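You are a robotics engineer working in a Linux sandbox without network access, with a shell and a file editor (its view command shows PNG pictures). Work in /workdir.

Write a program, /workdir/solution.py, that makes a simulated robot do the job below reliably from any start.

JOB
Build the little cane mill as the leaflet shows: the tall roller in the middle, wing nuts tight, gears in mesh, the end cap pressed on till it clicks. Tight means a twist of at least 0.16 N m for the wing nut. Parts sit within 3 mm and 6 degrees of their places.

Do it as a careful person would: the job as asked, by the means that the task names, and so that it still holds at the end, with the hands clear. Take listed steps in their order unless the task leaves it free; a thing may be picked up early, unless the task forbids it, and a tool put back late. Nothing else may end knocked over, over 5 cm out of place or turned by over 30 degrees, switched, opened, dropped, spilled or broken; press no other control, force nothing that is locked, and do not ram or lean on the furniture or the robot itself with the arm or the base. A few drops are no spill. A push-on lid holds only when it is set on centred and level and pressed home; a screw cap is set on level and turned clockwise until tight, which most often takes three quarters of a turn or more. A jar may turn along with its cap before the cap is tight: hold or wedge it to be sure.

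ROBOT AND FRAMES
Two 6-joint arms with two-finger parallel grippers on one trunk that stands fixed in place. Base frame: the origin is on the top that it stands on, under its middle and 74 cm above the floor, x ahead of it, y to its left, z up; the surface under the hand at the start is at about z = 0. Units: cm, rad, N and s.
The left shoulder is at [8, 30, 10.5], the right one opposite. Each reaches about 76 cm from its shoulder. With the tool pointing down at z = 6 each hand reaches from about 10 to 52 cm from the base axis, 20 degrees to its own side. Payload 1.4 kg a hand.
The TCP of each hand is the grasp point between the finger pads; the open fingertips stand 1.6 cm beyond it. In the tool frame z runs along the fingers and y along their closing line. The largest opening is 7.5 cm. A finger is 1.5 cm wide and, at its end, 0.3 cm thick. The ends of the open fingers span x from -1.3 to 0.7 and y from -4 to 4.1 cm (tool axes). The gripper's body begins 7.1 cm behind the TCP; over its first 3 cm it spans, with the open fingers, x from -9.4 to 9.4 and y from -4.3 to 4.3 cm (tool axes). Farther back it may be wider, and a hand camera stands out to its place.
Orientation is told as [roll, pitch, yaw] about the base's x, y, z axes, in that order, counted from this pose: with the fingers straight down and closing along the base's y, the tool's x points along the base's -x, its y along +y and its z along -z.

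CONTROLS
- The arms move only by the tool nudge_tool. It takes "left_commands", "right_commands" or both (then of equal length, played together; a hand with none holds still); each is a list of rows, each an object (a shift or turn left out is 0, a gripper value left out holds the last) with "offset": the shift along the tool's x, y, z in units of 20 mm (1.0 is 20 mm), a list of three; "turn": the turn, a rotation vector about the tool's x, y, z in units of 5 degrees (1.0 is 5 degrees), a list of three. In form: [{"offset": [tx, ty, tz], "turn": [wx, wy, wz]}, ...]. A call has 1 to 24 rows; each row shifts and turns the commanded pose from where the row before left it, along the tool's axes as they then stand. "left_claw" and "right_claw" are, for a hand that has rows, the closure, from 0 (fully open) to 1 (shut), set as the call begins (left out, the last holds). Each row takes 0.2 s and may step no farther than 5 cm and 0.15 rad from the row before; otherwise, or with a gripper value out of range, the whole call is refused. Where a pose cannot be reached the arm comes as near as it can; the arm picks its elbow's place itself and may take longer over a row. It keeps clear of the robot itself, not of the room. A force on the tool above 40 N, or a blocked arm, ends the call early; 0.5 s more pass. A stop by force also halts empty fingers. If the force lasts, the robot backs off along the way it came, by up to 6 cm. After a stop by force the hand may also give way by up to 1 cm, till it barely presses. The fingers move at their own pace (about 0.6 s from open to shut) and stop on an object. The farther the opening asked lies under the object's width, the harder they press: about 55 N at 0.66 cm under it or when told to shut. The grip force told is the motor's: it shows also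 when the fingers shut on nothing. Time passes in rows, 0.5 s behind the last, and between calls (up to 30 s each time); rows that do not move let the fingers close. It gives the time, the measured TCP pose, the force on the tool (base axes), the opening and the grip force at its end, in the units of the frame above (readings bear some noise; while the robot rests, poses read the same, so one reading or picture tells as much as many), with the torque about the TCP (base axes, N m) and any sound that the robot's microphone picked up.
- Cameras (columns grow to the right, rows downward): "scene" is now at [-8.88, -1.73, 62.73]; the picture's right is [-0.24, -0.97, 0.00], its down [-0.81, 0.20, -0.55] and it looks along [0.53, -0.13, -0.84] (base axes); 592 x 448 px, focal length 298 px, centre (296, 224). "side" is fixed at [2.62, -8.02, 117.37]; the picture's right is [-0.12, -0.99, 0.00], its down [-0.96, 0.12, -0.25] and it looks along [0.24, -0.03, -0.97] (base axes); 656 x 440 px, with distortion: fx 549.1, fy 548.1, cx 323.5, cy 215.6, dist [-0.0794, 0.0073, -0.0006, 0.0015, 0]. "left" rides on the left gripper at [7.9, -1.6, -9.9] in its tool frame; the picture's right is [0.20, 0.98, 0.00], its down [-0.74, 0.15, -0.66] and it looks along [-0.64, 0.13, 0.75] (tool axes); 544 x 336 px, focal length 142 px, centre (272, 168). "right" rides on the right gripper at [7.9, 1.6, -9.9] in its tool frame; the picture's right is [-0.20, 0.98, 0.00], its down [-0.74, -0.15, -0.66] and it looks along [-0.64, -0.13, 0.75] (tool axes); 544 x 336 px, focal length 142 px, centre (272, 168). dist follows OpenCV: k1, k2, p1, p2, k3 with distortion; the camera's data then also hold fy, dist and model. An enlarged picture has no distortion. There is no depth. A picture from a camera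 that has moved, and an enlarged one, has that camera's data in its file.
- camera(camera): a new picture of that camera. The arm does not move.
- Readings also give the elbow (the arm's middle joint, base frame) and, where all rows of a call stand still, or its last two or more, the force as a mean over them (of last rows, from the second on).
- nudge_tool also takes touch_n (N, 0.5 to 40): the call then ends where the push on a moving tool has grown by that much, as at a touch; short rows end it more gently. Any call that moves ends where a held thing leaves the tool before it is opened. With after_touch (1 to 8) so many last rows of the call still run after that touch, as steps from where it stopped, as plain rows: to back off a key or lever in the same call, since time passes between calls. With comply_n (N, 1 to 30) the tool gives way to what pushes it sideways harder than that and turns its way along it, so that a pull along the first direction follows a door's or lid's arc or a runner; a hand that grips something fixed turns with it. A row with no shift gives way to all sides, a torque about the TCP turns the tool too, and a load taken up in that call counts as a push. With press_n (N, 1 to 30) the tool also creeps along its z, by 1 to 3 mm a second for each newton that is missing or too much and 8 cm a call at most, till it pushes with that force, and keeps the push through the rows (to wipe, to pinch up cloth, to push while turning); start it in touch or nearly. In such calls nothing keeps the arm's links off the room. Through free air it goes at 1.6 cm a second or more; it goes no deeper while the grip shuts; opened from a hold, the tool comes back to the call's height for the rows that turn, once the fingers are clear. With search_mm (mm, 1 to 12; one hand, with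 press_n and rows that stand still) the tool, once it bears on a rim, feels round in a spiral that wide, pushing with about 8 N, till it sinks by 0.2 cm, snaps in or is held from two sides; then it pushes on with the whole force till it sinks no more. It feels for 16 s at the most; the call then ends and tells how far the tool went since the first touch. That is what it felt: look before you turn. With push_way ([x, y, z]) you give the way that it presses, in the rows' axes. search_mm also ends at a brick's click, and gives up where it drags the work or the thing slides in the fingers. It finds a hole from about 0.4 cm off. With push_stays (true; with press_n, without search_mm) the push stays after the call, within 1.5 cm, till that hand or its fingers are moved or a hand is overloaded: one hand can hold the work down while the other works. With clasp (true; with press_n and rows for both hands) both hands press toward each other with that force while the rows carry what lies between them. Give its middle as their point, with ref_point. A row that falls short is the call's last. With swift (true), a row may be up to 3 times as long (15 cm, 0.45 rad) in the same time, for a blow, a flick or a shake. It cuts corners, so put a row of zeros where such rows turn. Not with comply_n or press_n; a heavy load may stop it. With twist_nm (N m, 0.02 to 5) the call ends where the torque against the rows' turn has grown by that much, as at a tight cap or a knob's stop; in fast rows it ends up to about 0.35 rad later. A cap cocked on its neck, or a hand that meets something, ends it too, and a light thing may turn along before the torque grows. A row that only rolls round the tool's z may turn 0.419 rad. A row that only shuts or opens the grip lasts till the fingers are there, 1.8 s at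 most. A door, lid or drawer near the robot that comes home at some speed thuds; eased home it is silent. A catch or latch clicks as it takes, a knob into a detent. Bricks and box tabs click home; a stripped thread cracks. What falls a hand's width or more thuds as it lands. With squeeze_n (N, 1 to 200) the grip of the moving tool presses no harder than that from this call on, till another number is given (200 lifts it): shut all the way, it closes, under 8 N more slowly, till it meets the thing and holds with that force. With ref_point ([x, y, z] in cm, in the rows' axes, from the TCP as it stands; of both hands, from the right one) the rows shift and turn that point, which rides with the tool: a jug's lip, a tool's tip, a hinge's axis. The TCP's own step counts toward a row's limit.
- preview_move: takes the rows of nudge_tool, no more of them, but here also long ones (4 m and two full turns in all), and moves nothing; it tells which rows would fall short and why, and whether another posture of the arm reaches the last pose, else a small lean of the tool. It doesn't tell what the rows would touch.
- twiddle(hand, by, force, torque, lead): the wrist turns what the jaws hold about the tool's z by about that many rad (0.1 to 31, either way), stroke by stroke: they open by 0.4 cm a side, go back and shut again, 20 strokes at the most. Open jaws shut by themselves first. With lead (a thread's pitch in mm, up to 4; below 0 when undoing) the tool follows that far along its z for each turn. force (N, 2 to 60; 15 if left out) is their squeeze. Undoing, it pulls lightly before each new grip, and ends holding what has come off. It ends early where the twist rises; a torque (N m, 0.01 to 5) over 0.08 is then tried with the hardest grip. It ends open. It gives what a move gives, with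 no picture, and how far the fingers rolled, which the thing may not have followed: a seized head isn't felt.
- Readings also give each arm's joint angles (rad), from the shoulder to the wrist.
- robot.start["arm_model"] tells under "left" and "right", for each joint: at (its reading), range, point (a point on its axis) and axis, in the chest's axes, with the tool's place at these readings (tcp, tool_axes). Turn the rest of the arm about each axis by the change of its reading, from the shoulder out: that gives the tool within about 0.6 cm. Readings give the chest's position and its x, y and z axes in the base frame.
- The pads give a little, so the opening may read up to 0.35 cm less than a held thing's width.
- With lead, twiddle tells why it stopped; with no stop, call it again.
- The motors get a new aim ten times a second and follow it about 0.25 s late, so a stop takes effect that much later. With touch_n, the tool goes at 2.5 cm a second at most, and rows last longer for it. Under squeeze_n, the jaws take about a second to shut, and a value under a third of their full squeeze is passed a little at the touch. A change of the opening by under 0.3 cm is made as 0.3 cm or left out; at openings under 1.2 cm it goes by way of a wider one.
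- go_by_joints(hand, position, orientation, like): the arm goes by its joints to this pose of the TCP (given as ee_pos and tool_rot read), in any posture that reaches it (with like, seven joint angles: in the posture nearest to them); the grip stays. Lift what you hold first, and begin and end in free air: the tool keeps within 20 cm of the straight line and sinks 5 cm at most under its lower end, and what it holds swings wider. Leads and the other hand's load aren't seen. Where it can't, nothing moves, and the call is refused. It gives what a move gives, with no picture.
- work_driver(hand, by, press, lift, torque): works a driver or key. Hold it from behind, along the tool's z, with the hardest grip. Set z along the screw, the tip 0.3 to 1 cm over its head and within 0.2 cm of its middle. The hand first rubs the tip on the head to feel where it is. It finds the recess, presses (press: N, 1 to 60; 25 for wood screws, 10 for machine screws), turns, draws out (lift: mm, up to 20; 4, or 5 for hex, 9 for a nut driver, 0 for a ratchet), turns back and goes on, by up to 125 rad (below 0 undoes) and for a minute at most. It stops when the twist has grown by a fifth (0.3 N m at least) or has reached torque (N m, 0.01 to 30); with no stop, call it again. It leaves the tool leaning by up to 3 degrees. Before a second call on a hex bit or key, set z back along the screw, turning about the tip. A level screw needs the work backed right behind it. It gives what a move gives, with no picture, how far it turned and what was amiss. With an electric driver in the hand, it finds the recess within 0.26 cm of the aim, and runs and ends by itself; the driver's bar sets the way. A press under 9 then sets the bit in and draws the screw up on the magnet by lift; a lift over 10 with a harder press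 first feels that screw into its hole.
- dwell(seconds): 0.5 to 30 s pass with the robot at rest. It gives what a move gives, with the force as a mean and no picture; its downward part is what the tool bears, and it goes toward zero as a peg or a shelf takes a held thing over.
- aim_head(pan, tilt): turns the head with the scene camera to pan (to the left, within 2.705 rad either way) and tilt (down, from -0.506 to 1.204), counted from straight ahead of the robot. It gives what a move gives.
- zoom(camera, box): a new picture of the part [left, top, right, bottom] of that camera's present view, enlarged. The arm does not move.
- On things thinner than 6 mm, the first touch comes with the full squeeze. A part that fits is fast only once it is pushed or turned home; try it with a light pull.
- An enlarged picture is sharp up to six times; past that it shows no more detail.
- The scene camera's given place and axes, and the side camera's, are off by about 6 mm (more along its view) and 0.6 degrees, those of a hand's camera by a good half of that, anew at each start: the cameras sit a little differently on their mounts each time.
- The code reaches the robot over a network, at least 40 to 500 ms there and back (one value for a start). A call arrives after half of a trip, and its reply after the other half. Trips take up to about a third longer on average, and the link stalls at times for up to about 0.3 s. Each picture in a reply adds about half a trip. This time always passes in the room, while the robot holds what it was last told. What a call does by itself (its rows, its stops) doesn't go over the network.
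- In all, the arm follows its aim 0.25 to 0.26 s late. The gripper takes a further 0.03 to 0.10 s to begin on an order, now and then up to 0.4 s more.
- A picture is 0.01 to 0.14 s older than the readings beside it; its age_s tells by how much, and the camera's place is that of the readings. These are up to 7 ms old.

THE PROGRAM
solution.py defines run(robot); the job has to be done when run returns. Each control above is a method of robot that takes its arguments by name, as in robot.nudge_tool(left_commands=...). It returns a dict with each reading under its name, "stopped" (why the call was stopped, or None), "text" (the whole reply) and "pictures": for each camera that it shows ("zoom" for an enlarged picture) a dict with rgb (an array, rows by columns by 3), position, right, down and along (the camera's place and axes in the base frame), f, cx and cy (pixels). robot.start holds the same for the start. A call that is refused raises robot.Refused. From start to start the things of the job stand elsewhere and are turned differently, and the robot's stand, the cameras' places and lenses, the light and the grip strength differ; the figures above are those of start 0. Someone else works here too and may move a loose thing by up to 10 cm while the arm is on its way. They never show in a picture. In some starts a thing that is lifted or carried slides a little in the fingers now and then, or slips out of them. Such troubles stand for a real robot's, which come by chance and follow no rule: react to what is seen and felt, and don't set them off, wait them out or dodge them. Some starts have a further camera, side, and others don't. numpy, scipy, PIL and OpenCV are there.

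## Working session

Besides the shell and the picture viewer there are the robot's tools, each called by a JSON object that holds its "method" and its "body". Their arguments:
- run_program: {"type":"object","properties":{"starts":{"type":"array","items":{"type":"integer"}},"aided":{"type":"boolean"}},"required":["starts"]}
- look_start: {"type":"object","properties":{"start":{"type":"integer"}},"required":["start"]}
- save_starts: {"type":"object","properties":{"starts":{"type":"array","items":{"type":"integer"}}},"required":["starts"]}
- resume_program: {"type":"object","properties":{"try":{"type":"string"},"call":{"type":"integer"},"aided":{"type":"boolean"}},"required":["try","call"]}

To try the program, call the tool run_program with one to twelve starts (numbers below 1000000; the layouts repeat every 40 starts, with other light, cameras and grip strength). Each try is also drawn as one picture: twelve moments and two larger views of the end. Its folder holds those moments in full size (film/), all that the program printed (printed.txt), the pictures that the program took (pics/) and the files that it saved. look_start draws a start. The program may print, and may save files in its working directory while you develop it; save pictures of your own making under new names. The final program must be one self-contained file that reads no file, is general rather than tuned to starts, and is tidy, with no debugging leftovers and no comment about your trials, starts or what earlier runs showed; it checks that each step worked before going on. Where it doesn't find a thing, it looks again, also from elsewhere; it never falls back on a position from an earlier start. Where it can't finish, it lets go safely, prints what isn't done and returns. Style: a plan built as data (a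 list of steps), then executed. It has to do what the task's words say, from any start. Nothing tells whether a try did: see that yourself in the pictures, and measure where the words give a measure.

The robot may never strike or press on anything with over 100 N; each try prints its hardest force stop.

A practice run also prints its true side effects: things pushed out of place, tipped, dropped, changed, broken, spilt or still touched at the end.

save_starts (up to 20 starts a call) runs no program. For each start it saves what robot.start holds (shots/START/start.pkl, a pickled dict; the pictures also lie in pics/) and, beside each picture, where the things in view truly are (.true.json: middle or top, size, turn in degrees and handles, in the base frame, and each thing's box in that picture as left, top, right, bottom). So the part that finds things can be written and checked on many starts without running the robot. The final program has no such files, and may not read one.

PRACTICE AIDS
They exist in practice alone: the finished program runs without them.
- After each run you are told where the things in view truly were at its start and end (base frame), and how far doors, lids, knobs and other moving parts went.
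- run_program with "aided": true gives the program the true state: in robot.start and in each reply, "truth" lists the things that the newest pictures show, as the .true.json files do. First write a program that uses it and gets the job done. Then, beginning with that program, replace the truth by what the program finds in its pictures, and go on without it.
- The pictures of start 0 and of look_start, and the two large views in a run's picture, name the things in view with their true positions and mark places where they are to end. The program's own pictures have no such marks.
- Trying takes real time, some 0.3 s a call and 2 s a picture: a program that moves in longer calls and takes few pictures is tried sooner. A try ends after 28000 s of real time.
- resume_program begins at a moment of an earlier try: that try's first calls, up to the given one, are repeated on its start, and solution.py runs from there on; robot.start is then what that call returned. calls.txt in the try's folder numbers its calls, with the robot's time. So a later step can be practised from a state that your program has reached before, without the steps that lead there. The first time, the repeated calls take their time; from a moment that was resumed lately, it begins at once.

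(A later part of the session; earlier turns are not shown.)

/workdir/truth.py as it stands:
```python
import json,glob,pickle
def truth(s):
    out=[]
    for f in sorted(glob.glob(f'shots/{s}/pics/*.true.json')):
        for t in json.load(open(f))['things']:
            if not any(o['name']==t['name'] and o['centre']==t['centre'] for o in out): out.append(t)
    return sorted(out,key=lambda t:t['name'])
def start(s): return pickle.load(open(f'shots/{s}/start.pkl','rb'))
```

```bash
cd /workdir && cat src/k_build.py; cat harness.py; cat build.py; cat lg.sh; cat ed.py
```

```text
# ---------------------------------------------------------------- building the mill

ATTEMPTS = 5


def arc(start, end, step):
    """Angles from start to end, closer together at both ends."""
    count = math.ceil(abs(end - start) / step) + 1
    speed = np.minimum(np.minimum(np.arange(count) + 1, np.arange(count, 0, -1)) / 2, 1)
    return start + (end - start) * np.cumsum(speed) / speed.sum()


class Builder(Hands):
    """The skills that the plan's steps name."""

    def seat_of(self, step):
        return self.world.mill @ pose(step.seat, rot(Z * step.heading * DEG))

    def fetch(self, step, goals):
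        """Get a part for the step into a hand, gripped so that it can go to one of the goals, and bring it over that."""
        for _ in range(10):
            parts = self.world.loose(step.kind)
            in_the_way = [p for p in parts if np.linalg.norm(p.T[:2, 3] - goals[0].T[:2, 3]) < 2.0]
            route = (cheapest(Route(self.world, part, goals) for part in in_the_way or parts)
                     or cheapest(route for part in parts for route in clearing_routes(self.world, part)))
            if not route:
                raise Trouble(f"no {step.kind.name} is {'within reach' if parts else 'in sight'}")
            arm = route.arm
            say("route", step.name, arm.side, "%.1f" % route.cost, route.part.middle, "tilt %.0f" % (route.part.tilt / DEG), "w %.1f" % route.width, "lean %.0f" % (angle_between((route.start @ route.grip)[:3, 2], -Z) / DEG), route.grip[:3, 3])  # DEV
            if not self.pick_up(route):
                continue
            if in_the_way:
                self.rise(arm)
            self.sight_held(arm)
            spot, T = route.next_spot(inv(arm.in_hand)) or route.next_spot(route.grip)
            self.travel(arm, station(T, *spot.way[-1]) @ inv(arm.in_hand))
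            self.check_grip(arm)
            if spot in goals:
                checkpoint(self, "over", step, arm.side, spot, T)  # DEV
                return arm, spot, T
            self.set_down(arm, spot, T)
        raise Trouble(f"the {step.kind.name} can't be gripped the right way")

    def leave(self, arm, seat):
        """Let the held part go in its seat, and see that it sits there."""
        part = arm.held
        self.let_go(arm)
        part.T = seat
        seen = self.sight_seated(arm, part)
        say("TRUE", truths(part.kind.name.split()[-1]))  # DEV
        if seen is not None and (gap(seen, seat)[0] > 0.45 or angle_between(seen[:3, 2], Z) > 7 * DEG):
            part.T = seen
            raise Trouble(f"the {part.kind.name} doesn't sit right")
        part.T = part.seat = seat if seen is None else seat @ spin(rotvec(inv(seat) @ seen)[2])

    def set_on(self, step, most):
        """Fetch a round part and lower it into its seat. Returns the arm, which still holds it, and the seat."""
        top = step.ledges[0] + HOVER
        arm, _, seat = self.fetch(step, [Spot(self.seat_of(step), 24, ((0, 0), (top / 2, 0), (top, 0)), socket=True)])
        return arm, self.put_in(arm, seat, step.ledges, most=most)

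    def slip_on(self, step):
        self.leave(*self.set_on(step, step.push))

    def press_on(self, step):
        """Set the cap on and press ever harder till it clicks."""
        clicks = self.link.clicks
        arm, seat = self.set_on(step, 6.0)
        for force in np.arange(6.0, step.push + 1, 3.0):
            if self.link.clicks == clicks:
                reply = arm.reach(shifted(seat, -0.2 * Z) @ inv(arm.in_hand), force=force, step=0.3)
                say("   press %.0f" % force, self.height_over(arm, seat), reply[arm.side + "_ft_force"], extra(reply))  # DEV
        if self.link.clicks == clicks:
            raise Trouble("the end cap doesn't click")
        self.leave(arm, seat)

    def over_shaft(self, seat, roller, height):
        """The seat, moved to where the roller's shaft is seen at that height."""
        along = height - roller.seat[2, 3]
        return lambda: shifted(seat, (apply(roller.T, Z * along) - seat[:3, 3]) * (1, 1, 0))

    def lay_bridge(self, step):
        """Thread the bridge on the tall shaft, then on the other shafts and the studs."""
        pause, top = 3.7, step.ledges[0] + HOVER
        arm, spot, seat = self.fetch(step, [
            Spot(self.seat_of(step), 2, ((0, 0), (pause, 0), (pause, turn * DEG), (top, turn * DEG)), socket=True, cost=abs(turn) / 30)
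            for turn in range(-60, 61, 15)])
        rollers, halfway = self.world.seated(KING_ROLLER, SIDE_ROLLER), station(seat, *spot.way[-2])
        on_king = self.over_shaft(halfway, self.world.seated_at(seat, KING_ROLLER), 15.5)
        self.put_in(arm, halfway, np.subtract(step.ledges[:2], pause), rollers, on_king, firm=0.0)
        self.leave(arm, self.put_in(arm, seat, step.ledges[2:], rollers, twist=0.5 * DEG))

    def screw_on(self, step):
        """Set a wing nut on its stud's thread and give it a first turn."""
        entry, half = step.ledges[0] - step.ledges[1], 30 * DEG
        way = ((0, -half), (0, half), (entry + HOVER, half))
        arm, _, thread = self.fetch(step, [Spot(station(self.seat_of(step), step.ledges[1]), 24, way, socket=True)])
        self.put_in(arm, thread @ spin(half), (entry,))
        arm.reach(*[thread @ spin(turn) @ inv(arm.in_hand) for turn in arc(half, -half, 0.1)], force=3.0)
        self.leave(arm, thread @ spin(-half))

    def tighten(self, step):
        """Turn a wing nut down stroke by stroke, gripping two flats of its body or the tips of its wings."""
        seat = self.seat_of(step)
        nut = self.world.seated_at(seat, NUT)
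        arm, grip, first, last = widest_sweep(self.world, seat, nut)
        height, wings = nut.T[2, 3] - seat[2, 3], heading((inv(seat) @ nut.T)[:3, 0])

        def at(bearing):
            return station(seat, max(height, 0.0), bearing) @ grip

        def bearing_now():
            middle = (first + last) / 2
            return middle + wrap(heading((inv(seat) @ arm.tool @ inv(grip))[:3, 0]) - middle)

        def next_grip():
            return max((first - (first - wings - offset * DEG) % math.pi, offset * DEG) for offset in (22.5, 90, -22.5))

        self.travel(arm, shifted(at(next_grip()[0]), 1.2 * Z), NUT_OPENING)
        seen = self.sight_seated(arm, nut, 6.0)
        if seen is not None:
            wings = heading((inv(seat) @ seen)[:3, 0])
        for stroke in range(36):
            start, offset = next_grip()
            arm.sweep([at(bearing) for bearing in arc(bearing_now(), start, 0.3)], NUT_OPENING, swift=True)
            arm.settle(at(start), 0.2, 1)
            reply = arm.sweep([at(bearing) for bearing in arc(start, last, 0.3 if height > 0.1 else 0.16)], 0.0, swift=True, twist_nm=0.25)
            if arm.opening < 1.2:
                raise Trouble("the fingers missed the wing nut")
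            while (reply["stopped"] or reply[arm.side + "_torque"][2] > 0.22) and bearing_now() > last:
                say("  stop", extra(reply), reply[arm.side + "_torque"], "%.0f" % (bearing_now() / DEG))  # DEV
                reply = arm.glide(at(bearing_now() - 6 * DEG))
                if reply[arm.side + "_torque"][2] > TIGHT:
                    break
            height -= (start - bearing_now()) * THREAD_PITCH / (2 * math.pi)
            wings = bearing_now() - offset
            nut.T = nut.seat = station(seat, max(height, 0.0), wings)
            say("stroke %.0f..%.0f w %.2f h %.2f" % (start / DEG, bearing_now() / DEG, arm.opening, height), reply[arm.side + "_torque"], extra(reply))  # DEV
            if reply[arm.side + "_torque"][2] > TIGHT:
                arm.glide(arm.tool)
                arm.set_opening(NUT_OPENING)
                arm.glide(shifted(arm.tool, Z * 1.6))
                nut.T = nut.seat = station(seat, 0.0, wings)
                seen = self.sight_seated(arm, nut, 6.0)
                say("TRUE", truths("nut"))  # DEV
                if seen is None or seen[2, 3] < seat[2, 3] + 0.3:
                    return
                raise Trouble("the wing nut is stuck short of the bridge")
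        raise Trouble("the wing nut doesn't get tight")

    def key_on(self, step):
        """Slide a gear or the crank on the flats of its shaft, and turn it to its heading before any teeth meet."""
        seat, top = self.seat_of(step), step.ledges[0] + HOVER
        roller = self.world.seated_at(seat, KING_ROLLER, SIDE_ROLLER)
        for arm in self.world.arms.values():
            self.park(arm)
        roller.detail = SHAFT_SHAPES[roller.kind.name]
        flats = self.eyes.find_turn(roller, roller.detail, 60) + (30 * DEG if step.kind is CRANK else 0)
        turn, pause = wrap(flats - step.heading * DEG, 60 * DEG), 0.0
        if roller.kind is SIDE_ROLLER:
            neighbour = self.eyes.find_turn(self.world.seated_at(self.world.mill, GEAR), GEAR.shape, 30)
            meshing, pause = wrap(turn + neighbour, 30 * DEG), step.ledges[1]
            seat, turn = seat @ spin(turn - meshing), meshing
        way = ((0, 0), (pause, -HEX_PLAY), (pause, HEX_PLAY), (pause, turn), (top, turn - 0.2), (top, turn + 0.2), (top, turn))
        sixths = range(-2, 4) if step.kind is CRANK else [0]
        goals = [Spot(seat @ spin(k * 60 * DEG), step.kind.turns, way, socket=True, cost=12.0 * (k != 0)) for k in sixths]
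        arm, _, seat = self.fetch(step, goals)
        ledges = [ledge - pause for ledge in step.ledges if ledge > pause]
        aim = self.over_shaft(station(seat, pause, turn), roller, seat[2, 3] + step.ledges[0])
        entered = self.put_in(arm, aim(), ledges, [roller], aim, most=step.push, twist=9 * DEG, firm=0.0)
        seat = pose([*entered[:2, 3], seat[2, 3]], seat[:3, :3])
        beyond = -math.copysign(HEX_PLAY, turn)
        arm.reach(*[station(seat, pause + 0.1, angle) @ inv(arm.in_hand) for angle in (*arc(turn, beyond, 0.1), beyond / 2, 0.0)])
        if self.lower(arm, seat, step.ledges, step.push, twist=5 * DEG) > 0.3:
            raise Trouble(f"the {step.kind.name} doesn't go down")
        roller.T = roller.seat = roller.seat @ spin(-turn)
        roller.detail = None
        self.leave(arm, seat)

    # ---- keeping track

    def get_ready(self):
        self.clear_the_view()
        self.eyes.find_mill()
        tiles = self.eyes.tiles()
        self.eyes.find_bystanders(tiles)
        self.eyes.survey(tiles, self.eyes.shoot_fixed)
        self.look_past_arms([1])
        checkpoint(self, "surveyed")  # DEV
        for arm in self.world.arms.values():
            self.calibrate(arm)
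        self.look_closely(KINDS)
        self.eyes.sort_rollers()

    def free_hands(self):
        """Put down what the hands hold, and take them out of the way."""
        for arm in self.world.arms.values():
            if not arm.held and arm.opening < NUT_OPENING - 0.5 and self.world.arm_clearance(arm, arm.q[None], NUT_OPENING)[0] > 0:
                arm.set_opening(NUT_OPENING)
            self.rise(arm)
            if arm.held:
                self.put_aside(arm)
        for arm in self.world.arms.values():
            self.park(arm)

    def put_aside(self, arm):
        """Lay the held part down in a free place, or else back where it was taken from."""
        home = Spot(arm.held.home, 1, cost=1.0)
        spots, home.rest = way_stations(self.world, arm.held) + [home], home
        spot, T = best_spot(self.world, arm, arm.held, inv(arm.in_hand), arm.held_width, spots, np.zeros(len(spots))) or (home, home.T)
        self.travel(arm, station(T, *spot.way[-1]) @ inv(arm.in_hand))
        self.set_down(arm, spot, T)

    def take_stock(self, step):
        self.eyes.check_mill(1.0)
        self.eyes.check_parts()
        self.look_past_arms([0, 1])
        self.look_closely([step.kind])
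        self.eyes.sort_rollers()

    def carry_out(self, step):
        """Do a step; where it goes wrong, clear up, look again and try anew."""
        for attempt in range(ATTEMPTS):
            checkpoint(self, "step", step)  # DEV
            try:
                if attempt:
                    self.free_hands()
                    self.take_stock(step)
                self.eyes.check_mill()
                return getattr(self, step.skill)(step)
            except Exception as mishap:
                say("TROUBLE", mishap, "" if isinstance(mishap, Trouble) else traceback.format_exc())  # DEV
                if attempt == ATTEMPTS - 1:
                    raise

    def withdraw(self):
        """End with empty hands, clear of the work."""
        try:
            self.free_hands()
        except Exception:
            for arm in self.world.arms.values():
                arm.set_opening(OPEN)


def run(robot):
    builder, to_do = Builder(robot), list(PLAN)
    try:
        builder.get_ready()
        while to_do:
            builder.carry_out(to_do[0])
            to_do.pop(0)
        print("The mill is built.")
    except Exception as mishap:
        say("GAVE UP", traceback.format_exc())  # DEV
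        print(f"Stopped: {mishap}. Not done: {'; '.join(step.name for step in to_do)}.")
    builder.withdraw()

# ======== dev harness
import os, pickle, sys, time, traceback, io
np.set_printoptions(precision=2, suppress=True, linewidth=200)
_D = dict(n=0, t0=time.time(), img=0, robot=None)
def say(*a):
    with open('log.txt', 'a') as f: print('%4d %4.0f' % (_D['n'], time.time() - _D['t0']), *a, file=f)
def show(tag, fit):
    os.makedirs('dbg', exist_ok=True); views = []
    for s in fit.sightings:
        if s.view not in views: views.append(s.view)
    ims = []
    for v in views:
        im = v.rgb[..., ::-1].copy()
        for s in fit.sightings:
            if s.view is v:
                for p in s.trace()[1]: cv2.circle(im, tuple((p * 16).astype(int)), 9, (0, 255, 0), -1, cv2.LINE_AA, 4)
        ims.append(cv2.copyMakeBorder(im, 0, 448 - im.shape[0], 0, 0, 0))
    cv2.imwrite('dbg/%04d_%s.jpg' % (_D['n'], tag), np.hstack(ims), [1, 90])
_NAMED = lambda: {**{'K' + k.name: k for k in KINDS}, **{'S' + s.name: s for s in PLAN}, **{n: v for n, v in globals().items() if n.endswith('_SHAPE') or isinstance(v, type) and v.__module__ == Shape.__module__}}
class _P(pickle.Pickler):
    def persistent_id(s, o):
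        if isinstance(o, _Robot): return 'robot'
        return s.names.get(id(o))
class _U(pickle.Unpickler):
    def persistent_load(s, n): return _D['robot'] if n == 'robot' else _NAMED()[n]
def checkpoint(b, tag, *args):
    os.makedirs('ck', exist_ok=True)
    with open('ck/%04d.pkl' % _D['n'], 'wb') as f:
        p = _P(f); p.names = {id(v): n for n, v in _NAMED().items()}; p.dump((b, tag, args, None))
    say('CK', tag, *[a.name for a in args if isinstance(a, Step)])
def restore(path):
    b, tag, args, parts = _U(open(path, 'rb')).load()
    b.link.clicks = getattr(b.link, 'clicks', 0); b.link.last = _D['robot'].start; _D['n'] = int(os.path.basename(path)[:4])
    return b, args
def extra(r): return ' / '.join(l for l in r['text'].splitlines() if not l.startswith(('time_s', 'left_', 'right_', 'chest', 'head', 'left joints', 'right joints')))[:500]
def truths(*names):
    if not _D['robot'].start.get('truth'): return ''
    r = _D['robot'].camera(camera='scene')
    return [(t['centre'], t['yaw'], t['tilt']) for t in r.get('truth', []) if any(n in t['name'] for n in names)]
def snap(b, tag, camera, point, height):
    os.makedirs('dbg', exist_ok=True); cv2.imwrite('dbg/%04d_%s.jpg' % (_D['n'], tag), b.eyes.shoot(camera, np.array(point, float), height).rgb[..., ::-1])
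class _Robot:
    def __init__(s, r): s.r, s.start, s.Refused = r, r.start, r.Refused
    def __getattr__(s, name):
        f = getattr(s.r, name)
        def call(**k):
            r = f(**k); _D['n'] += 1; _D['last'] = r
            if r.get('truth'): _D['truth'] = r['truth']
            if name not in ('zoom', 'camera'):
                with open('moves.txt', 'a') as o: print(_D['n'], name, {a: (len(v) if 'commands' in a else v) for a, v in k.items()}, '|', extra(r), file=o)
            return r
        return call
_run = run
def run(robot):
    _D['robot'] = robot = _Robot(robot); _D['t0'] = time.time()
    try: experiment(robot)
    except Exception: say(traceback.format_exc())
    say('END')
def experiment(robot): _run(robot)
def go_on(b, step):
    for s in PLAN[PLAN.index(step):]: b.carry_out(s)
    b.free_hands()
import glob,sys,re
src=''.join(open(f).read() for f in sorted(glob.glob('/workdir/src/*.py')))
if sys.argv[1]=='final': src=''.join(l for l in src.splitlines(True) if not l.rstrip().endswith('# DEV'))
else:
    src+=open('/workdir/harness.py').read()
    if len(sys.argv)>2: src+=open(sys.argv[2]).read()
open('/workdir/solution.py','w').write(src); compile(src,'s','exec'); print(len(src.splitlines()),'lines')
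import symtable, builtins
top = symtable.symtable(src, 's', 'exec'); known = {s.get_name() for s in top.get_symbols() if s.is_assigned() or s.is_imported() or s.is_namespace()} | set(dir(builtins))
used = set()
def walk(t):
    for s in t.get_symbols():
        if s.is_referenced() and (s.is_global() or t is top):
            used.add(s.get_name())
            if s.get_name() not in known: print('UNDEFINED', s.get_name(), 'in', t.get_name())
    for c in t.get_children(): walk(c)
walk(top)
attrs = set(re.findall(r'def (\w+)', src)) | set(re.findall(r'self\.(\w+)[^=\n]*=', src)) | set(re.findall(r', self\.(\w+)', src)) | set(re.findall(r'^    (\w+): ', src, re.M))
for n in sorted(set(re.findall(r'\b(?:self|arm|world|eyes|part|step|route|kind|spot)\.(\w+)', src)) - attrs): print('ATTR?', n)
if sys.argv[1] == 'final':
    print('unused:', sorted(n for n in known - set(dir(builtins)) - used), [n for n in re.findall(r'    def (\w+)', src) if len(re.findall(r'\b' + n + r'\b', src)) < 2])
#!/bin/bash
# lg.sh run [from] [all]
d=$(ls -d /workdir/runs/$1* | tail -1)
if [ -n "$3" ]; then f='^ *File\|^    [ a-z~^]'; else f='^ *File\|^    [ a-z~^]\| held \| sight \| cal \|settled\|lifted\| CK over\| CK lined'; fi
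awk -v n=${2:-0} '$1+0>=n || $1+0==0' $d/log.txt | grep -v "$f" | cut -c1-${W:-260}
def sub(f,a,b,n=1):
    f='/workdir/src/'+f if '/' not in f else f
    s=open(f).read(); assert s.count(a)>=1,(f,a); assert n==0 or s.count(a)==1,('many',f,a); open(f,'w').write(s.replace(a,b))
def between(f,a,b,new):
    f='/workdir/src/'+f if '/' not in f else f
    s=open(f).read(); i=s.index(a); j=s.index(b,i) if b else len(s); open(f,'w').write(s[:i]+new+s[j:])
```

```bash
cd /workdir; cat tmp/off.py; cat tmp/why.py; cat tmp/rep.py; cat fake.py 2>/dev/null | head -60; ls runs | tail -12; ls runs/042_start131; df -h . | tail -1
```

```text
# load the dev build offline and restore a checkpoint without a robot
import sys,os,pickle
sys.path.insert(0,'/workdir')
import glob
exec(compile(''.join(open(f).read() for f in sorted(glob.glob('/workdir/src/*.py')))+open('/workdir/harness.py').read(),'sol','exec'))
say=lambda *a: print(*a)
def peek(path):
    _D['robot']=None
    b, tag, args, parts = _U(open(path,'rb')).load()
    b.world.board=b.world.bystanders[0]; b.world.leads=getattr(b.world,"leads",[])
    return b,args
# why a loose part can't be taken: why.py world kindname [before-step-index]
exec(open('tmp/off.py').read())
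def why(w,p,spot,side):
    g=grips_of(p.kind); arm=w.arms[side]; places=spot.poses(); tools=(places[:,None]@g.poses).reshape(-1,4,4)
    W=np.tile(g.widths,len(places)); lean=np.degrees(np.arccos(-tools[:,2,2]))
    al=np.flatnonzero((tools[:,2,2]<.2)&(abs(tools[:,2,1])<.6))
    def show(tag): print('   ',side,tag,len(al),{float(x):(int((W[al]==x).sum()),int(lean[al][W[al]==x].min()),int(lean[al][W[al]==x].max())) for x in np.unique(W[al])})
    S=[pose(Z*h)@tools for h,_ in spot.way]+[tools@pose(-Z*APPROACH)]
    for k,T in enumerate(S): al=al[arm.joints(T[al])[1]>.07]
    show('ik')
    sols=[('ground',[])]+[('fix%d'%i,[f]) for i,f in enumerate(w.bystanders+[(FOOT_SHAPE,w.mill)])]+[(q.kind.name+str(q.middle.round()),[(q.kind.solid,q.T)]) for q in w.parts if q is not p]+[('self',None)]
    for tag,sol in sols:
        n0=len(al)
        for T in S:
            gp=np.zeros(len(al))
            for x in np.unique(W[al]):
                m=W[al]==x; o=round(x+LEAST_PLAY,1); gp[m]=w.clearance(T[al[m]],hand_balls(side,o),sol) if sol is not None else w.arm_clearance(arm,arm.joints(T[al[m]])[0],o,[p])
            al=al[gp>.1]
        if len(al)<n0: show(tag)
if __name__=='__main__':
  for f,name in zip(sys.argv[1::2],sys.argv[2::2]):
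    b,_=peek(f); w=b.world
    for s in PLAN:
        if s.kind.name==name: break
        if w.loose(s.kind) and s.skill!='tighten': p=w.loose(s.kind)[0]; p.T=p.seat=b.seat_of(s)
    for p in w.loose(s.kind):
        if p.tilt<0.3: continue
        p.T=levelled(p.kind,p.T); print(f,name,p.middle,'axis',p.T[:3,2],'leaflet',w.bystanders[1][1][:2,3],'%.0f'%(heading(w.bystanders[1][1][:3,0])/DEG),'stand',w.stand[0][1][:2,3])
        for side in w.arms: why(w,p,Spot(p.T,p.kind.turns),side)
# helpers to replay saved pictures
import json
def picture(run,n):
    calls=[int(l.split()[0]) for l in open(run+'/calls.txt') if l.split()[-1]=='zoom']
    pics=sorted(glob.glob(run+'/pics/*_zoom.png'),key=lambda f:int(os.path.basename(f).split('_')[0])); f=pics[calls.index(n)]
    p=json.load(open(f[:-3]+'json')); p['rgb']=cv2.imread(f)[...,::-1].copy(); return p
def put_arm(arm,p,opening=7.5):
    T=camera_pose(p)@inv(arm.drawn_mount)
    arm.link.last=dict(arm.link.last); arm.link.last[arm.side+'_ee_pos']=T[:3,3]
    arm.link.last[arm.side+'_tool_rot']=Rotation.from_matrix(T[:3,:3]@TOOL_DOWN.T).as_euler('xyz'); arm.link.last[arm.side+'_grip_width']=opening
def cal_calls(run,side):
    return sorted({int(l.split()[0]) for l in open(run+'/log.txt') if ' cal '+side in l})
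exec(open('/workdir/lib.py').read())
def say(*a): print(*a,flush=True)
class Fake:
    """serves recorded zooms by resampling the best recorded picture"""
    class Refused(Exception): pass
    def __init__(s,st):
        s.L=load('/workdir/runs/011_start%d/data.pkl'%st); s.truth=s.L[-1]['truth']
        full={e['cam']:e for e in s.L if e['tag']=='full'}
        s.start=dict(full['scene']['state']); s.start['pictures']={c:e['pic'] for c,e in full.items()}
        for side in('left','right'):
            C=read_pose(s.start,side)@pose((7.9,0,-9.9)); s.start['pictures'][side]=dict(position=C[:3,3],right=C[:3,0],down=C[:3,1],along=C[:3,2])
        b=[t for t in s.truth if t['name']=='bridge plate'][0]['centre']; s.mill=np.array([b[0]-15,b[1],1.2])
    def zoom(s,camera,box):
        p=s.start['pictures'][camera]; h,w=p['rgb'].shape[:2]; K=np.array([[p['f'],0,p['cx']],[0,p.get('fy',p['f']),p['cy']],[0,0,1.]]); D=np.array(p.get('dist',np.zeros(5)),float)
        a,b=cv2.undistortPoints(np.array(box,float).reshape(2,1,2),K,D)[:,0]; f=w/(b[0]-a[0]); c=np.array([w,h])/2-f*(a+b)/2
        u,v=np.meshgrid(np.arange(w)+.5,np.arange(h)+.5); n=np.dstack([(u-c[0])/f,(v-c[1])/f]); r2=(n*n).sum(-1,keepdims=True)
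        uv=n*(1+D[0]*r2+D[1]*r2*r2)*[K[0,0],K[1,1]]+K[:2,2]-.5; im=cv2.remap(p['rgb'],uv.astype(np.float32),None,cv2.INTER_CUBIC)
        Z_=[e['pic'] for e in s.L[:-1] if e['cam']==camera and e['tag']!='full']
        for q in sorted(Z_,key=lambda q:(round(q['f']/p['f']),-np.linalg.norm((np.array(q['rgb'].shape[1::-1])/2-[q['cx'],q['cy']])/q['f']-(a+b)/2))):
            uv=(n*q['f']+[q['cx']-.5,q['cy']-.5]).astype(np.float32); m=(uv>1).all(-1)&(uv<np.array(q['rgb'].shape[1::-1])-2).all(-1)
            if m.any(): src=q['rgb'] if q['f']<1.4*f else cv2.GaussianBlur(q['rgb'],(0,0),.4*q['f']/f); im[m]=cv2.remap(src,uv,None,cv2.INTER_CUBIC)[m]
        return dict(pictures=dict(zoom=dict(p,rgb=im,f=f,cx=c[0],cy=c[1],dist=None)))
NAMES={'bronze bush':'bush','side roller':'side roller','king roller':'king roller','iron gear':'gear','spacer tube':'spacer','bridge plate':'bridge','mill crank':'crank','wing nut':'wing nut','end cap':'end cap'}
def compare(parts,truth,mill,quiet=True):
    left=list(parts); out=[]
    for t in truth:
        if t['name'] not in NAMES: continue
        c=np.array(t['centre'])-mill; P=[p for p in left if p.kind.name==NAMES[t['name']]]
        p=min(P,key=lambda p:np.linalg.norm(p.middle-c)) if P else None
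        if p is None or np.linalg.norm(p.middle-c)>2.5: out.append('MISS %s %s tilt %s'%(t['name'],c,t['tilt'])); continue
        left.remove(p); d=p.middle-c; dt=p.tilt/DEG-t['tilt']
        if not quiet or np.linalg.norm(d)>.35 or abs(dt)>7: out.append('%s %s d %s tilt %s%+.0f'%(t['name'],c,d.round(2),t['tilt'],dt))
    return out+['EXTRA %s %s'%(p.kind.name,p.middle) for p in left]
041_start81
041_start82
041_start83
041_start89
042_start124
042_start125
042_start126
042_start131
042_start133
042_start135
042_start138
042_start158
calls.txt
ck
dbg
film
film.png
log.txt
moves.txt
pics
printed.txt
solution.py
/dev/vda        252G  8.4G   73G  11% /
```

```bash
cd /workdir && W=220 ./lg.sh 042_start131 | grep -n "route\|TROUBLE\|at grip\|gripped\|GAVE\|CK step" | tail -50
```

```text
100: 317  910 CK step put in the right roller
102: 319  915 route put in the right roller left 2.9 [18.62 36.91  5.88] tilt 0 w 1.1 lean 40 [ 0.    0.17 11.  ]
103: 331  938 at grip None [0.03 0.02 0.04] open 2.90/2.90 [0.3, 0.3, 0.2]
104: 332  941 gripped 1.15 of 1.10 53.2 [2.0, 1.4, 1.9]
105: 344  981 TROUBLE the side roller in the hand can't be made out 
106: 344  981 CK step put in the right roller
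107: 350  999 TROUBLE the side roller in the hand can't be made out 
108: 350  999 CK step put in the right roller
109: 355 1010 TROUBLE the side roller in the hand can't be made out 
110: 355 1010 CK step put in the right roller
111: 360 1017 TROUBLE the side roller in the hand can't be made out 
112: 360 1017 CK step put in the right roller
164: 540 1582 route put in the right roller left 2.8 [14. 38.  6.] tilt 0 w 1.1 lean 40 [ 0.    0.17 11.  ]
165: 551 1596 at grip None [ 0.02 -0.    0.01] open 2.83/2.90 [-0.2, -1.3, 0.0]
166: 552 1599 gripped 1.12 of 1.10 53.1 [0.5, 0.1, 0.3]
176: 580 1664 CK step put in the left roller
178: 582 1667 route put in the left roller left 1.7 [19.93 30.11  5.92] tilt 0 w 4.7 lean 20 [0.   0.46 8.28]
179: 593 1684 at grip None [ 0.04 -0.02  0.05] open 6.44/6.40 [-2.8, 1.5, -0.7]
180: 594 1690 gripped 4.62 of 4.65 52.5 [-3.2, 0.6, 0.4]
190: 623 1760 CK step put on the right spacer
192: 625 1763 route put on the right spacer right 1.3 [-5.47 20.01  3.6 ] tilt 0 w 1.8 lean 20 [0.   0.43 6.25]
193: 638 1787 at grip None [ 0.02 -0.04  0.  ] open 3.57/3.60 [-0.9, -0.8, -0.3]
194: 639 1791 gripped 1.68 of 1.80 53.5 [-0.1, -0.2, 0.6]
211: 674 1882 CK step put on the left spacer
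213: 676 1885 route put on the left spacer right 1.7 [-5.49 28.01  3.63] tilt 0 w 1.8 lean 20 [0.   0.46 5.58]
214: 687 1897 at grip None [ 0.18 -0.04  0.05] open 3.57/3.60 [-2.1, -3.3, -0.1]
215: 688 1900 gripped 1.68 of 1.80 53.0 [1.4, 4.6, 1.5]
232: 727 1996 CK step put on the bridge
234: 729 2000 route put on the bridge right 2.6 [14.98 -0.    1.34] tilt 0 w 4.6 lean 20 [ 0.   -1.01  1.24]
235: 740 2013 at grip None [-0.03  0.01  0.04] open 6.37/6.40 [-2.2, -0.3, 0.5]
236: 741 2019 gripped 4.58 of 4.60 52.9 [-2.1, -0.4, -0.2]
265: 801 2208 CK step start the right wing nut
267: 803 2244 route start the right wing nut right 2.0 [-10.21 -39.48   0.99] tilt 1 w 4.2 lean 21 [0.   0.46 2.13]
268: 812 2272 at grip None [ 0.   -0.02  0.04] open 5.98/6.00 [-2.2, 1.6, 0.5]
269: 813 2273 gripped 4.09 of 4.15 53.1 [-0.6, 0.9, 0.6]
278: 839 2342 CK step tighten the right wing nut
303: 895 2749 CK step start the left wing nut
305: 897 2783 route start the left wing nut right 9.0 [-14.44 -17.12  -0.2 ] tilt 4 w 4.2 lean 4 [0.   0.04 2.9 ]
306: 907 2809 at grip None [-0.14  0.02 -3.83] open 5.95/6.00 [1.0, -0.5, 1.3]
307: 908 2810 gripped 0.00 of 4.15 40.7 [-0.3, 0.1, 0.4]
308: 910 2811 TROUBLE the grip on the wing nut missed 
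309: 910 2811 CK step start the left wing nut
318: 927 2827 TROUBLE no wing nut is within reach 
319: 927 2827 CK step start the left wing nut
328: 943 2839 TROUBLE no wing nut is within reach 
329: 943 2839 CK step start the left wing nut
338: 959 2852 TROUBLE no wing nut is within reach 
339: 959 2852 CK step start the left wing nut
348: 975 2864 TROUBLE no wing nut is within reach 
349: 975 2864 GAVE UP Traceback (most recent call last):
```

```bash
cd /workdir && awk '$1>=897 && $1<=912' runs/042_start131/moves.txt | cut -c1-600; W=250 ./lg.sh 042_start131 895 all | head -30; python3 - <<'E'
import sys
sys.path.insert(0,'/workdir')
from truth import truth
for s in range(40):
    T=truth(s); b=[t for t in T if t['name']=='bridge plate'][0]['centre']
    for t in T:
        if t['name'] in('wing nut','end cap','bronze bush','iron gear','spacer tube'):
            c=t['centre']; d=min(((c[0]-6)**2+(c[1]-k*30)**2)**.5 for k in(1,-1))
            if d<17.5: print(s,t['name'],c,'tilt',t['tilt'],'d %.1f'%d,'mill',b[0]-15,b[1])
E
```

```text
898 nudge_tool {'right_commands': 20, 'right_claw': 0.19999999999999996} | 
902 nudge_tool {'right_commands': 2} | right hand out of reach, approached as far as the arm can: row 1 (row 1: the arm would meet the robot's body; short by 0.5 cm and 0.017 rad) / stops so far: 1 / stopped in row 1 (right hand): the arm was blocked (arm near the robot's body); the commanded pose is now the measured one
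903 nudge_tool {'right_commands': 2} | right hand out of reach, approached as far as the arm can: row 1 (row 1: the arm would meet the robot's body; short by 0.6 cm and 0.017 rad) / stops so far: 1
904 nudge_tool {'right_commands': 1} | right hand out of reach, approached as far as the arm can: row 1 (row 1: the arm would meet the robot's body; short by 1.3 cm and 0.035 rad) / stops so far: 1
905 nudge_tool {'right_commands': 7, 'touch_n': 12} | right hand out of reach, approached as far as the arm can: row 1 (row 1: the arm would meet the robot's body; short by 0.6 cm and 0.0 rad) / stops so far: 1
906 nudge_tool {'right_commands': 3} | right hand out of reach, approached as far as the arm can: row 1 (row 1: the arm would meet the robot's body; short by 1.3 cm and 0.017 rad) / stops so far: 1
907 nudge_tool {'right_commands': 3} | right hand out of reach, approached as far as the arm can: row 1 (row 1: the arm would meet the robot's body; short by 1.3 cm and 0.017 rad) / stops so far: 1
908 nudge_tool {'right_commands': 1, 'right_claw': 1.0} | stops so far: 1
909 nudge_tool {'right_commands': 1, 'right_claw': 0.19999999999999996} | stops so far: 1
910 nudge_tool {'right_commands': 1} | stops so far: 1
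911 nudge_tool {'right_commands': 17} | stops so far: 1
 895 2749 TRUE [([17.9, -29.1, 1.1], 8.0, 0), ([32.5, -22.8, 13.3], -141.0, 0)]
 895 2749 CK step start the left wing nut
 897 2751 mill 0.67 [257, 199] [-0.02  0.02 -0.  ] -0.09
 897 2783 route start the left wing nut right 9.0 [-14.44 -17.12  -0.2 ] tilt 4 w 4.2 lean 4 [0.   0.04 2.9 ]
 901 2805 sight wing nut [0.53 0.59 0.5 ] [446, 446, 126] part [-0.2   0.01 -0.05] tool [0.12 0.01 0.12]
 907 2809 at grip None [-0.14  0.02 -3.83] open 5.95/6.00 [1.0, -0.5, 1.3]
 908 2810 gripped 0.00 of 4.15 40.7 [-0.3, 0.1, 0.4]
 910 2811 TROUBLE the grip on the wing nut missed 
 910 2811 CK step start the left wing nut
 913 2816 mill 0.68 [257, 283] [-0.02  0.02 -0.  ] -0.05
 915 2818    still crank 0.55 [300, 300] [0. 0. 0.]
 917 2819    still wing nut 0.55 [300, 300] [-0.01  0.    0.  ]
 919 2821    still end cap 0.59 [260, 260] [-0.    0.01  0.  ]
 921 2822    still gear 0.48 [225, 261] [ 0. -0. -0.]
 923 2824    still gear 0.51 [263, 300] [ 0.01 -0.01 -0.01]
 925 2825    still gear 0.58 [245, 300] [-0.    0.01 -0.  ]
 927 2826 mill 0.68 [257, 283] [-0.02  0.02 -0.  ] -0.06
 927 2827 TROUBLE no wing nut is within reach 
 927 2827 CK step start the left wing nut
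 929 2829 mill 0.68 [257, 283] [-0.02  0.02 -0.  ] -0.06
 931 2831    still crank 0.55 [300, 300] [-0.  0.  0.]
 933 2832    still wing nut 0.55 [300, 300] [-0.01  0.01  0.01]
 935 2833    still end cap 0.59 [260, 260] [-0.    0.01  0.  ]
 937 2835    still gear 0.48 [225, 261] [-0. -0. -0.]
 939 2836    still gear 0.51 [263, 300] [ 0.01 -0.01 -0.01]
 941 2837    still gear 0.57 [245, 300] [-0.    0.01 -0.  ]
 943 2839 mill 0.68 [257, 283] [-0.02  0.02 -0.  ] -0.06
 943 2839 TROUBLE no wing nut is within reach 
 943 2839 CK step start the left wing nut
 945 2841 mill 0.68 [257, 283] [-0.02  0.02 -0.  ] -0.05
0 bronze bush [19.0, -20.9, 1.2] tilt 0 d 15.9 mill 32.5 -22.0
0 wing nut [18.6, -37.9, 1.3] tilt 27 d 14.9 mill 32.5 -22.0
1 wing nut [17.7, -39.8, 1.1] tilt 0 d 15.3 mill 32.5 -12.0
6 wing nut [18.8, -21.5, 1.5] tilt 48 d 15.4 mill 32.5 -22.0
8 wing nut [20.1, -36.8, 2.3] tilt 0 d 15.7 mill 32.5 -12.0
9 wing nut [18.1, -24.4, 1.1] tilt 3 d 13.3 mill 32.5 -12.0
11 wing nut [18.1, -29.1, 1.1] tilt 4 d 12.1 mill 32.5 -12.0
12 bronze bush [22.5, 33.2, 2.4] tilt 0 d 16.8 mill 32.5 -2.0
12 wing nut [18.6, -18.7, 1.3] tilt 27 d 16.9 mill 32.5 -2.0
15 wing nut [17.1, -23.0, 0.9] tilt 90 d 13.1 mill 32.5 -12.0
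18 bronze bush [21.3, 33.9, 2.4] tilt 0 d 15.8 mill 32.5 -2.0
18 wing nut [17.9, -23.0, 1.1] tilt 0 d 13.8 mill 32.5 -2.0
20 wing nut [17.1, -27.1, 1.1] tilt 0 d 11.5 mill 32.5 -12.0
22 wing nut [17.2, -42.7, 1.1] tilt 0 d 16.9 mill 32.5 -22.0
23 wing nut [18.0, -31.1, 1.1] tilt 0 d 12.1 mill 32.5 -12.0
24 wing nut [18.2, -35.3, 1.1] tilt 0 d 13.3 mill 32.5 -12.0
25 wing nut [20.2, -32.0, 2.3] tilt 0 d 14.3 mill 32.5 -22.0
26 bronze bush [20.1, 22.5, 2.4] tilt 0 d 16.0 mill 32.5 -2.0
27 wing nut [20.9, -34.9, 2.3] tilt 0 d 15.7 mill 32.5 -12.0
28 bronze bush [22.4, 23.9, 2.4] tilt 0 d 17.5 mill 32.5 -12.0
29 wing nut [20.7, -34.2, 2.3] tilt 0 d 15.3 mill 32.5 -12.0
30 wing nut [21.4, -34.5, 2.3] tilt 0 d 16.0 mill 32.5 -12.0
32 wing nut [21.4, -29.2, 2.3] tilt 0 d 15.4 mill 32.5 -12.0
34 wing nut [13.1, -20.5, 1.1] tilt 0 d 11.9 mill 27.5 -7.0
34 wing nut [11.9, -42.1, 0.9] tilt 90 d 13.5 mill 27.5 -7.0
35 bronze bush [12.5, 19.9, 1.2] tilt 0 d 12.0 mill 27.5 -7.0
35 wing nut [15.5, -29.6, 2.3] tilt 0 d 9.5 mill 27.5 -7.0
35 wing nut [19.0, -38.3, 2.3] tilt 0 d 15.4 mill 27.5 -7.0
37 wing nut [22.9, -30.6, 2.3] tilt 0 d 16.9 mill 32.5 -12.0
38 bronze bush [12.7, 14.8, 1.2] tilt 0 d 16.6 mill 32.5 -22.0
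39 wing nut [17.3, -20.5, 1.1] tilt 0 d 14.8 mill 32.5 -22.0
```

```bash
cd /workdir && ls -t exp | head -40; ls -t tmp | head -40; grep -l preview_move exp/*.py tmp/*.py; grep -l "preview" runs/*/calls.txt
```

```text
x.py
m.png
o1.txt
o2.txt
off.py
why.py
a.txt
b.txt
pl3.py
worlds
s4.py
s3.py
c2.py
c1.py
rep.py
m2.png
a.png
t9.py
src_old
r1.py
k1.py
d1.py
b.png
pl.py
pl2.py
world78.pkl
world53.pkl
world74.pkl
world51.pkl
world65.pkl
world46.pkl
world58.pkl
world45.pkl
world56.pkl
world44.pkl
s2.py
s1.py
v1.py
prof
v4.py
cal.pkl
runs/005_start2/calls.txt
runs/038_start20/calls.txt
runs/039_start20/calls.txt
```

```bash
cd /workdir && ls -la runs/038_start20 runs/039_start20; sed -n '/^def experiment/,$p' runs/039_start20/solution.py | tail -50; head -c 1500 runs/039_start20/log.txt; cat tmp/k1.py; grep -l "body\b\|039_\|038_" tmp/*.py
```

```text
runs/038_start20:
total 2236
drwxr-xr-x  4 agent agent    4096 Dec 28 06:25 .
drwxr-xr-x 68 agent agent    4096 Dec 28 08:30 ..
-rw-r--r--  1 agent agent   35478 Jan  1  1970 calls.txt
drwxr-xr-x  2 agent agent    4096 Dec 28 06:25 film
-rw-r--r--  1 agent agent 1287295 Jan  1  1970 film.png
-rw-r--r--  1 agent agent      14 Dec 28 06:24 log.txt
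-rw-r--r--  1 agent agent  107521 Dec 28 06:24 moves.txt
drwxr-xr-x  2 agent agent    4096 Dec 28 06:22 pics
-rw-r--r--  1 agent agent       0 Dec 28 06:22 printed.txt
-rw-r--r--  1 agent agent  706872 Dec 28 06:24 self.pkl
-rw-r--r--  1 agent agent  122677 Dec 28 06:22 solution.py

runs/039_start20:
total 2516
drwxr-xr-x  4 agent agent    4096 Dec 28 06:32 .
drwxr-xr-x 68 agent agent    4096 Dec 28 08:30 ..
-rw-r--r--  1 agent agent   40338 Jan  1  1970 calls.txt
drwxr-xr-x  2 agent agent    4096 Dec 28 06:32 film
-rw-r--r--  1 agent agent 1287768 Jan  1  1970 film.png
-rw-r--r--  1 agent agent      14 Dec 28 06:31 log.txt
-rw-r--r--  1 agent agent  170898 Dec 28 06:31 moves.txt
drwxr-xr-x  2 agent agent    4096 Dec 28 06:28 pics
-rw-r--r--  1 agent agent       0 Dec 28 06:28 printed.txt
-rw-r--r--  1 agent agent  924841 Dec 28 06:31 self.pkl
-rw-r--r--  1 agent agent  122568 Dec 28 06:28 solution.py
def experiment(robot): _run(robot)
def go_on(b, step):
    for s in PLAN[PLAN.index(step):]: b.carry_out(s)
    b.free_hands()
def experiment(robot):
    b, (step,) = restore('/workdir/runs/035_start20/ck/1026.pkl'); b.world.lost = []
    out = []; rng = np.random.default_rng(0)
    for side, arm in b.world.arms.items():
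        b.park(arm)
    side = 'right'; arm = b.world.arms[side]; q0 = arm.q
    while len(out) < 700:
        a = rng.uniform(-2.2, 1.9); u = np.array([math.cos(a), math.sin(a), 0])
        R = rot(rng.normal(0, .4, 3) * (1, 1, 0)) @ rot(Z * rng.uniform(-4, 4)) @ TOOL_DOWN
        z = rng.uniform(1.6, 4.5)
        Ts = np.array([pose(ARM_BASE[side] * (1, 1, 0) + u * r + Z * z, R) for r in np.r_[22, 19, np.arange(17, 6, -0.7)]])
        Q, room = joints_for(side, Ts); k = np.argmax(np.r_[room, -1] < 0.03)
        if k < 9 or R[2, 2] > -0.5: continue
        Q = Q[:k]; mid = np.array([Q[0, 0], 0, 1.3, .5, 0, 0])
        Q = np.vstack([np.linspace(q0, mid, 5)[1:], np.linspace(mid, Q[0], 3)[1:-1], Q])
        try: r = robot.preview_move(**{side + '_commands': rows_through([arm.read(), *chain(side, Q)[2]])})
        except robot.Refused as e: r = dict(text='REFUSED ' + str(e))
        out.append((side, Q, r['text']))
    pickle.dump(out, open('self.pkl', 'wb'))
1728  165 END
exec(open('/workdir/tmp/off.py').read())
out=pickle.load(open('/workdir/runs/018_start20/data.pkl','rb'))
side='left'
def tau(r):
    q=joints_for(side,read_pose(r,side))[0]; P,A,T=chain(side,q)
    J=np.hstack([cross(A,(T[:3,3]-P)/100),A])
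    return q,J@np.r_[r[side+'_ft_force'],r[side+'_torque']]
Q,TAU=map(np.array,zip(*[tau(r) for _,r in out]))
def cmd(x):
    T=chain(side,Q[0]+x)[2]; o=[]
    for rows,_ in out:
        for row in rows: T=T@pose(np.array(row.get('offset',(0,0,0)))*2,rot(np.array(row.get('turn',(0,0,0)))*5*DEG))
        o.append(joints_for(side,T)[0])
    return np.array(o)
def f(p): return ((cmd(p[:6])-Q)*p[6:]+TAU).ravel()
s=optimize.least_squares(f,np.r_[np.zeros(6),[80,80,80,10,10,10]]); np.set_printoptions(precision=3); print(s.x); print(f(s.x).reshape(-1,6).std(0)); print(TAU[::2]); print((cmd(s.x[:6])-Q)[::2]/DEG)
print('----')
E=(cmd(np.zeros(6))-Q)
for j in range(6):
    A=np.column_stack([E[:,j],np.ones(len(E))]); c=np.linalg.lstsq(A,TAU[:,j],rcond=None)[0]; print(j,c,(A@c-TAU[:,j]).std())
print(np.hstack([E/DEG,TAU]))
```

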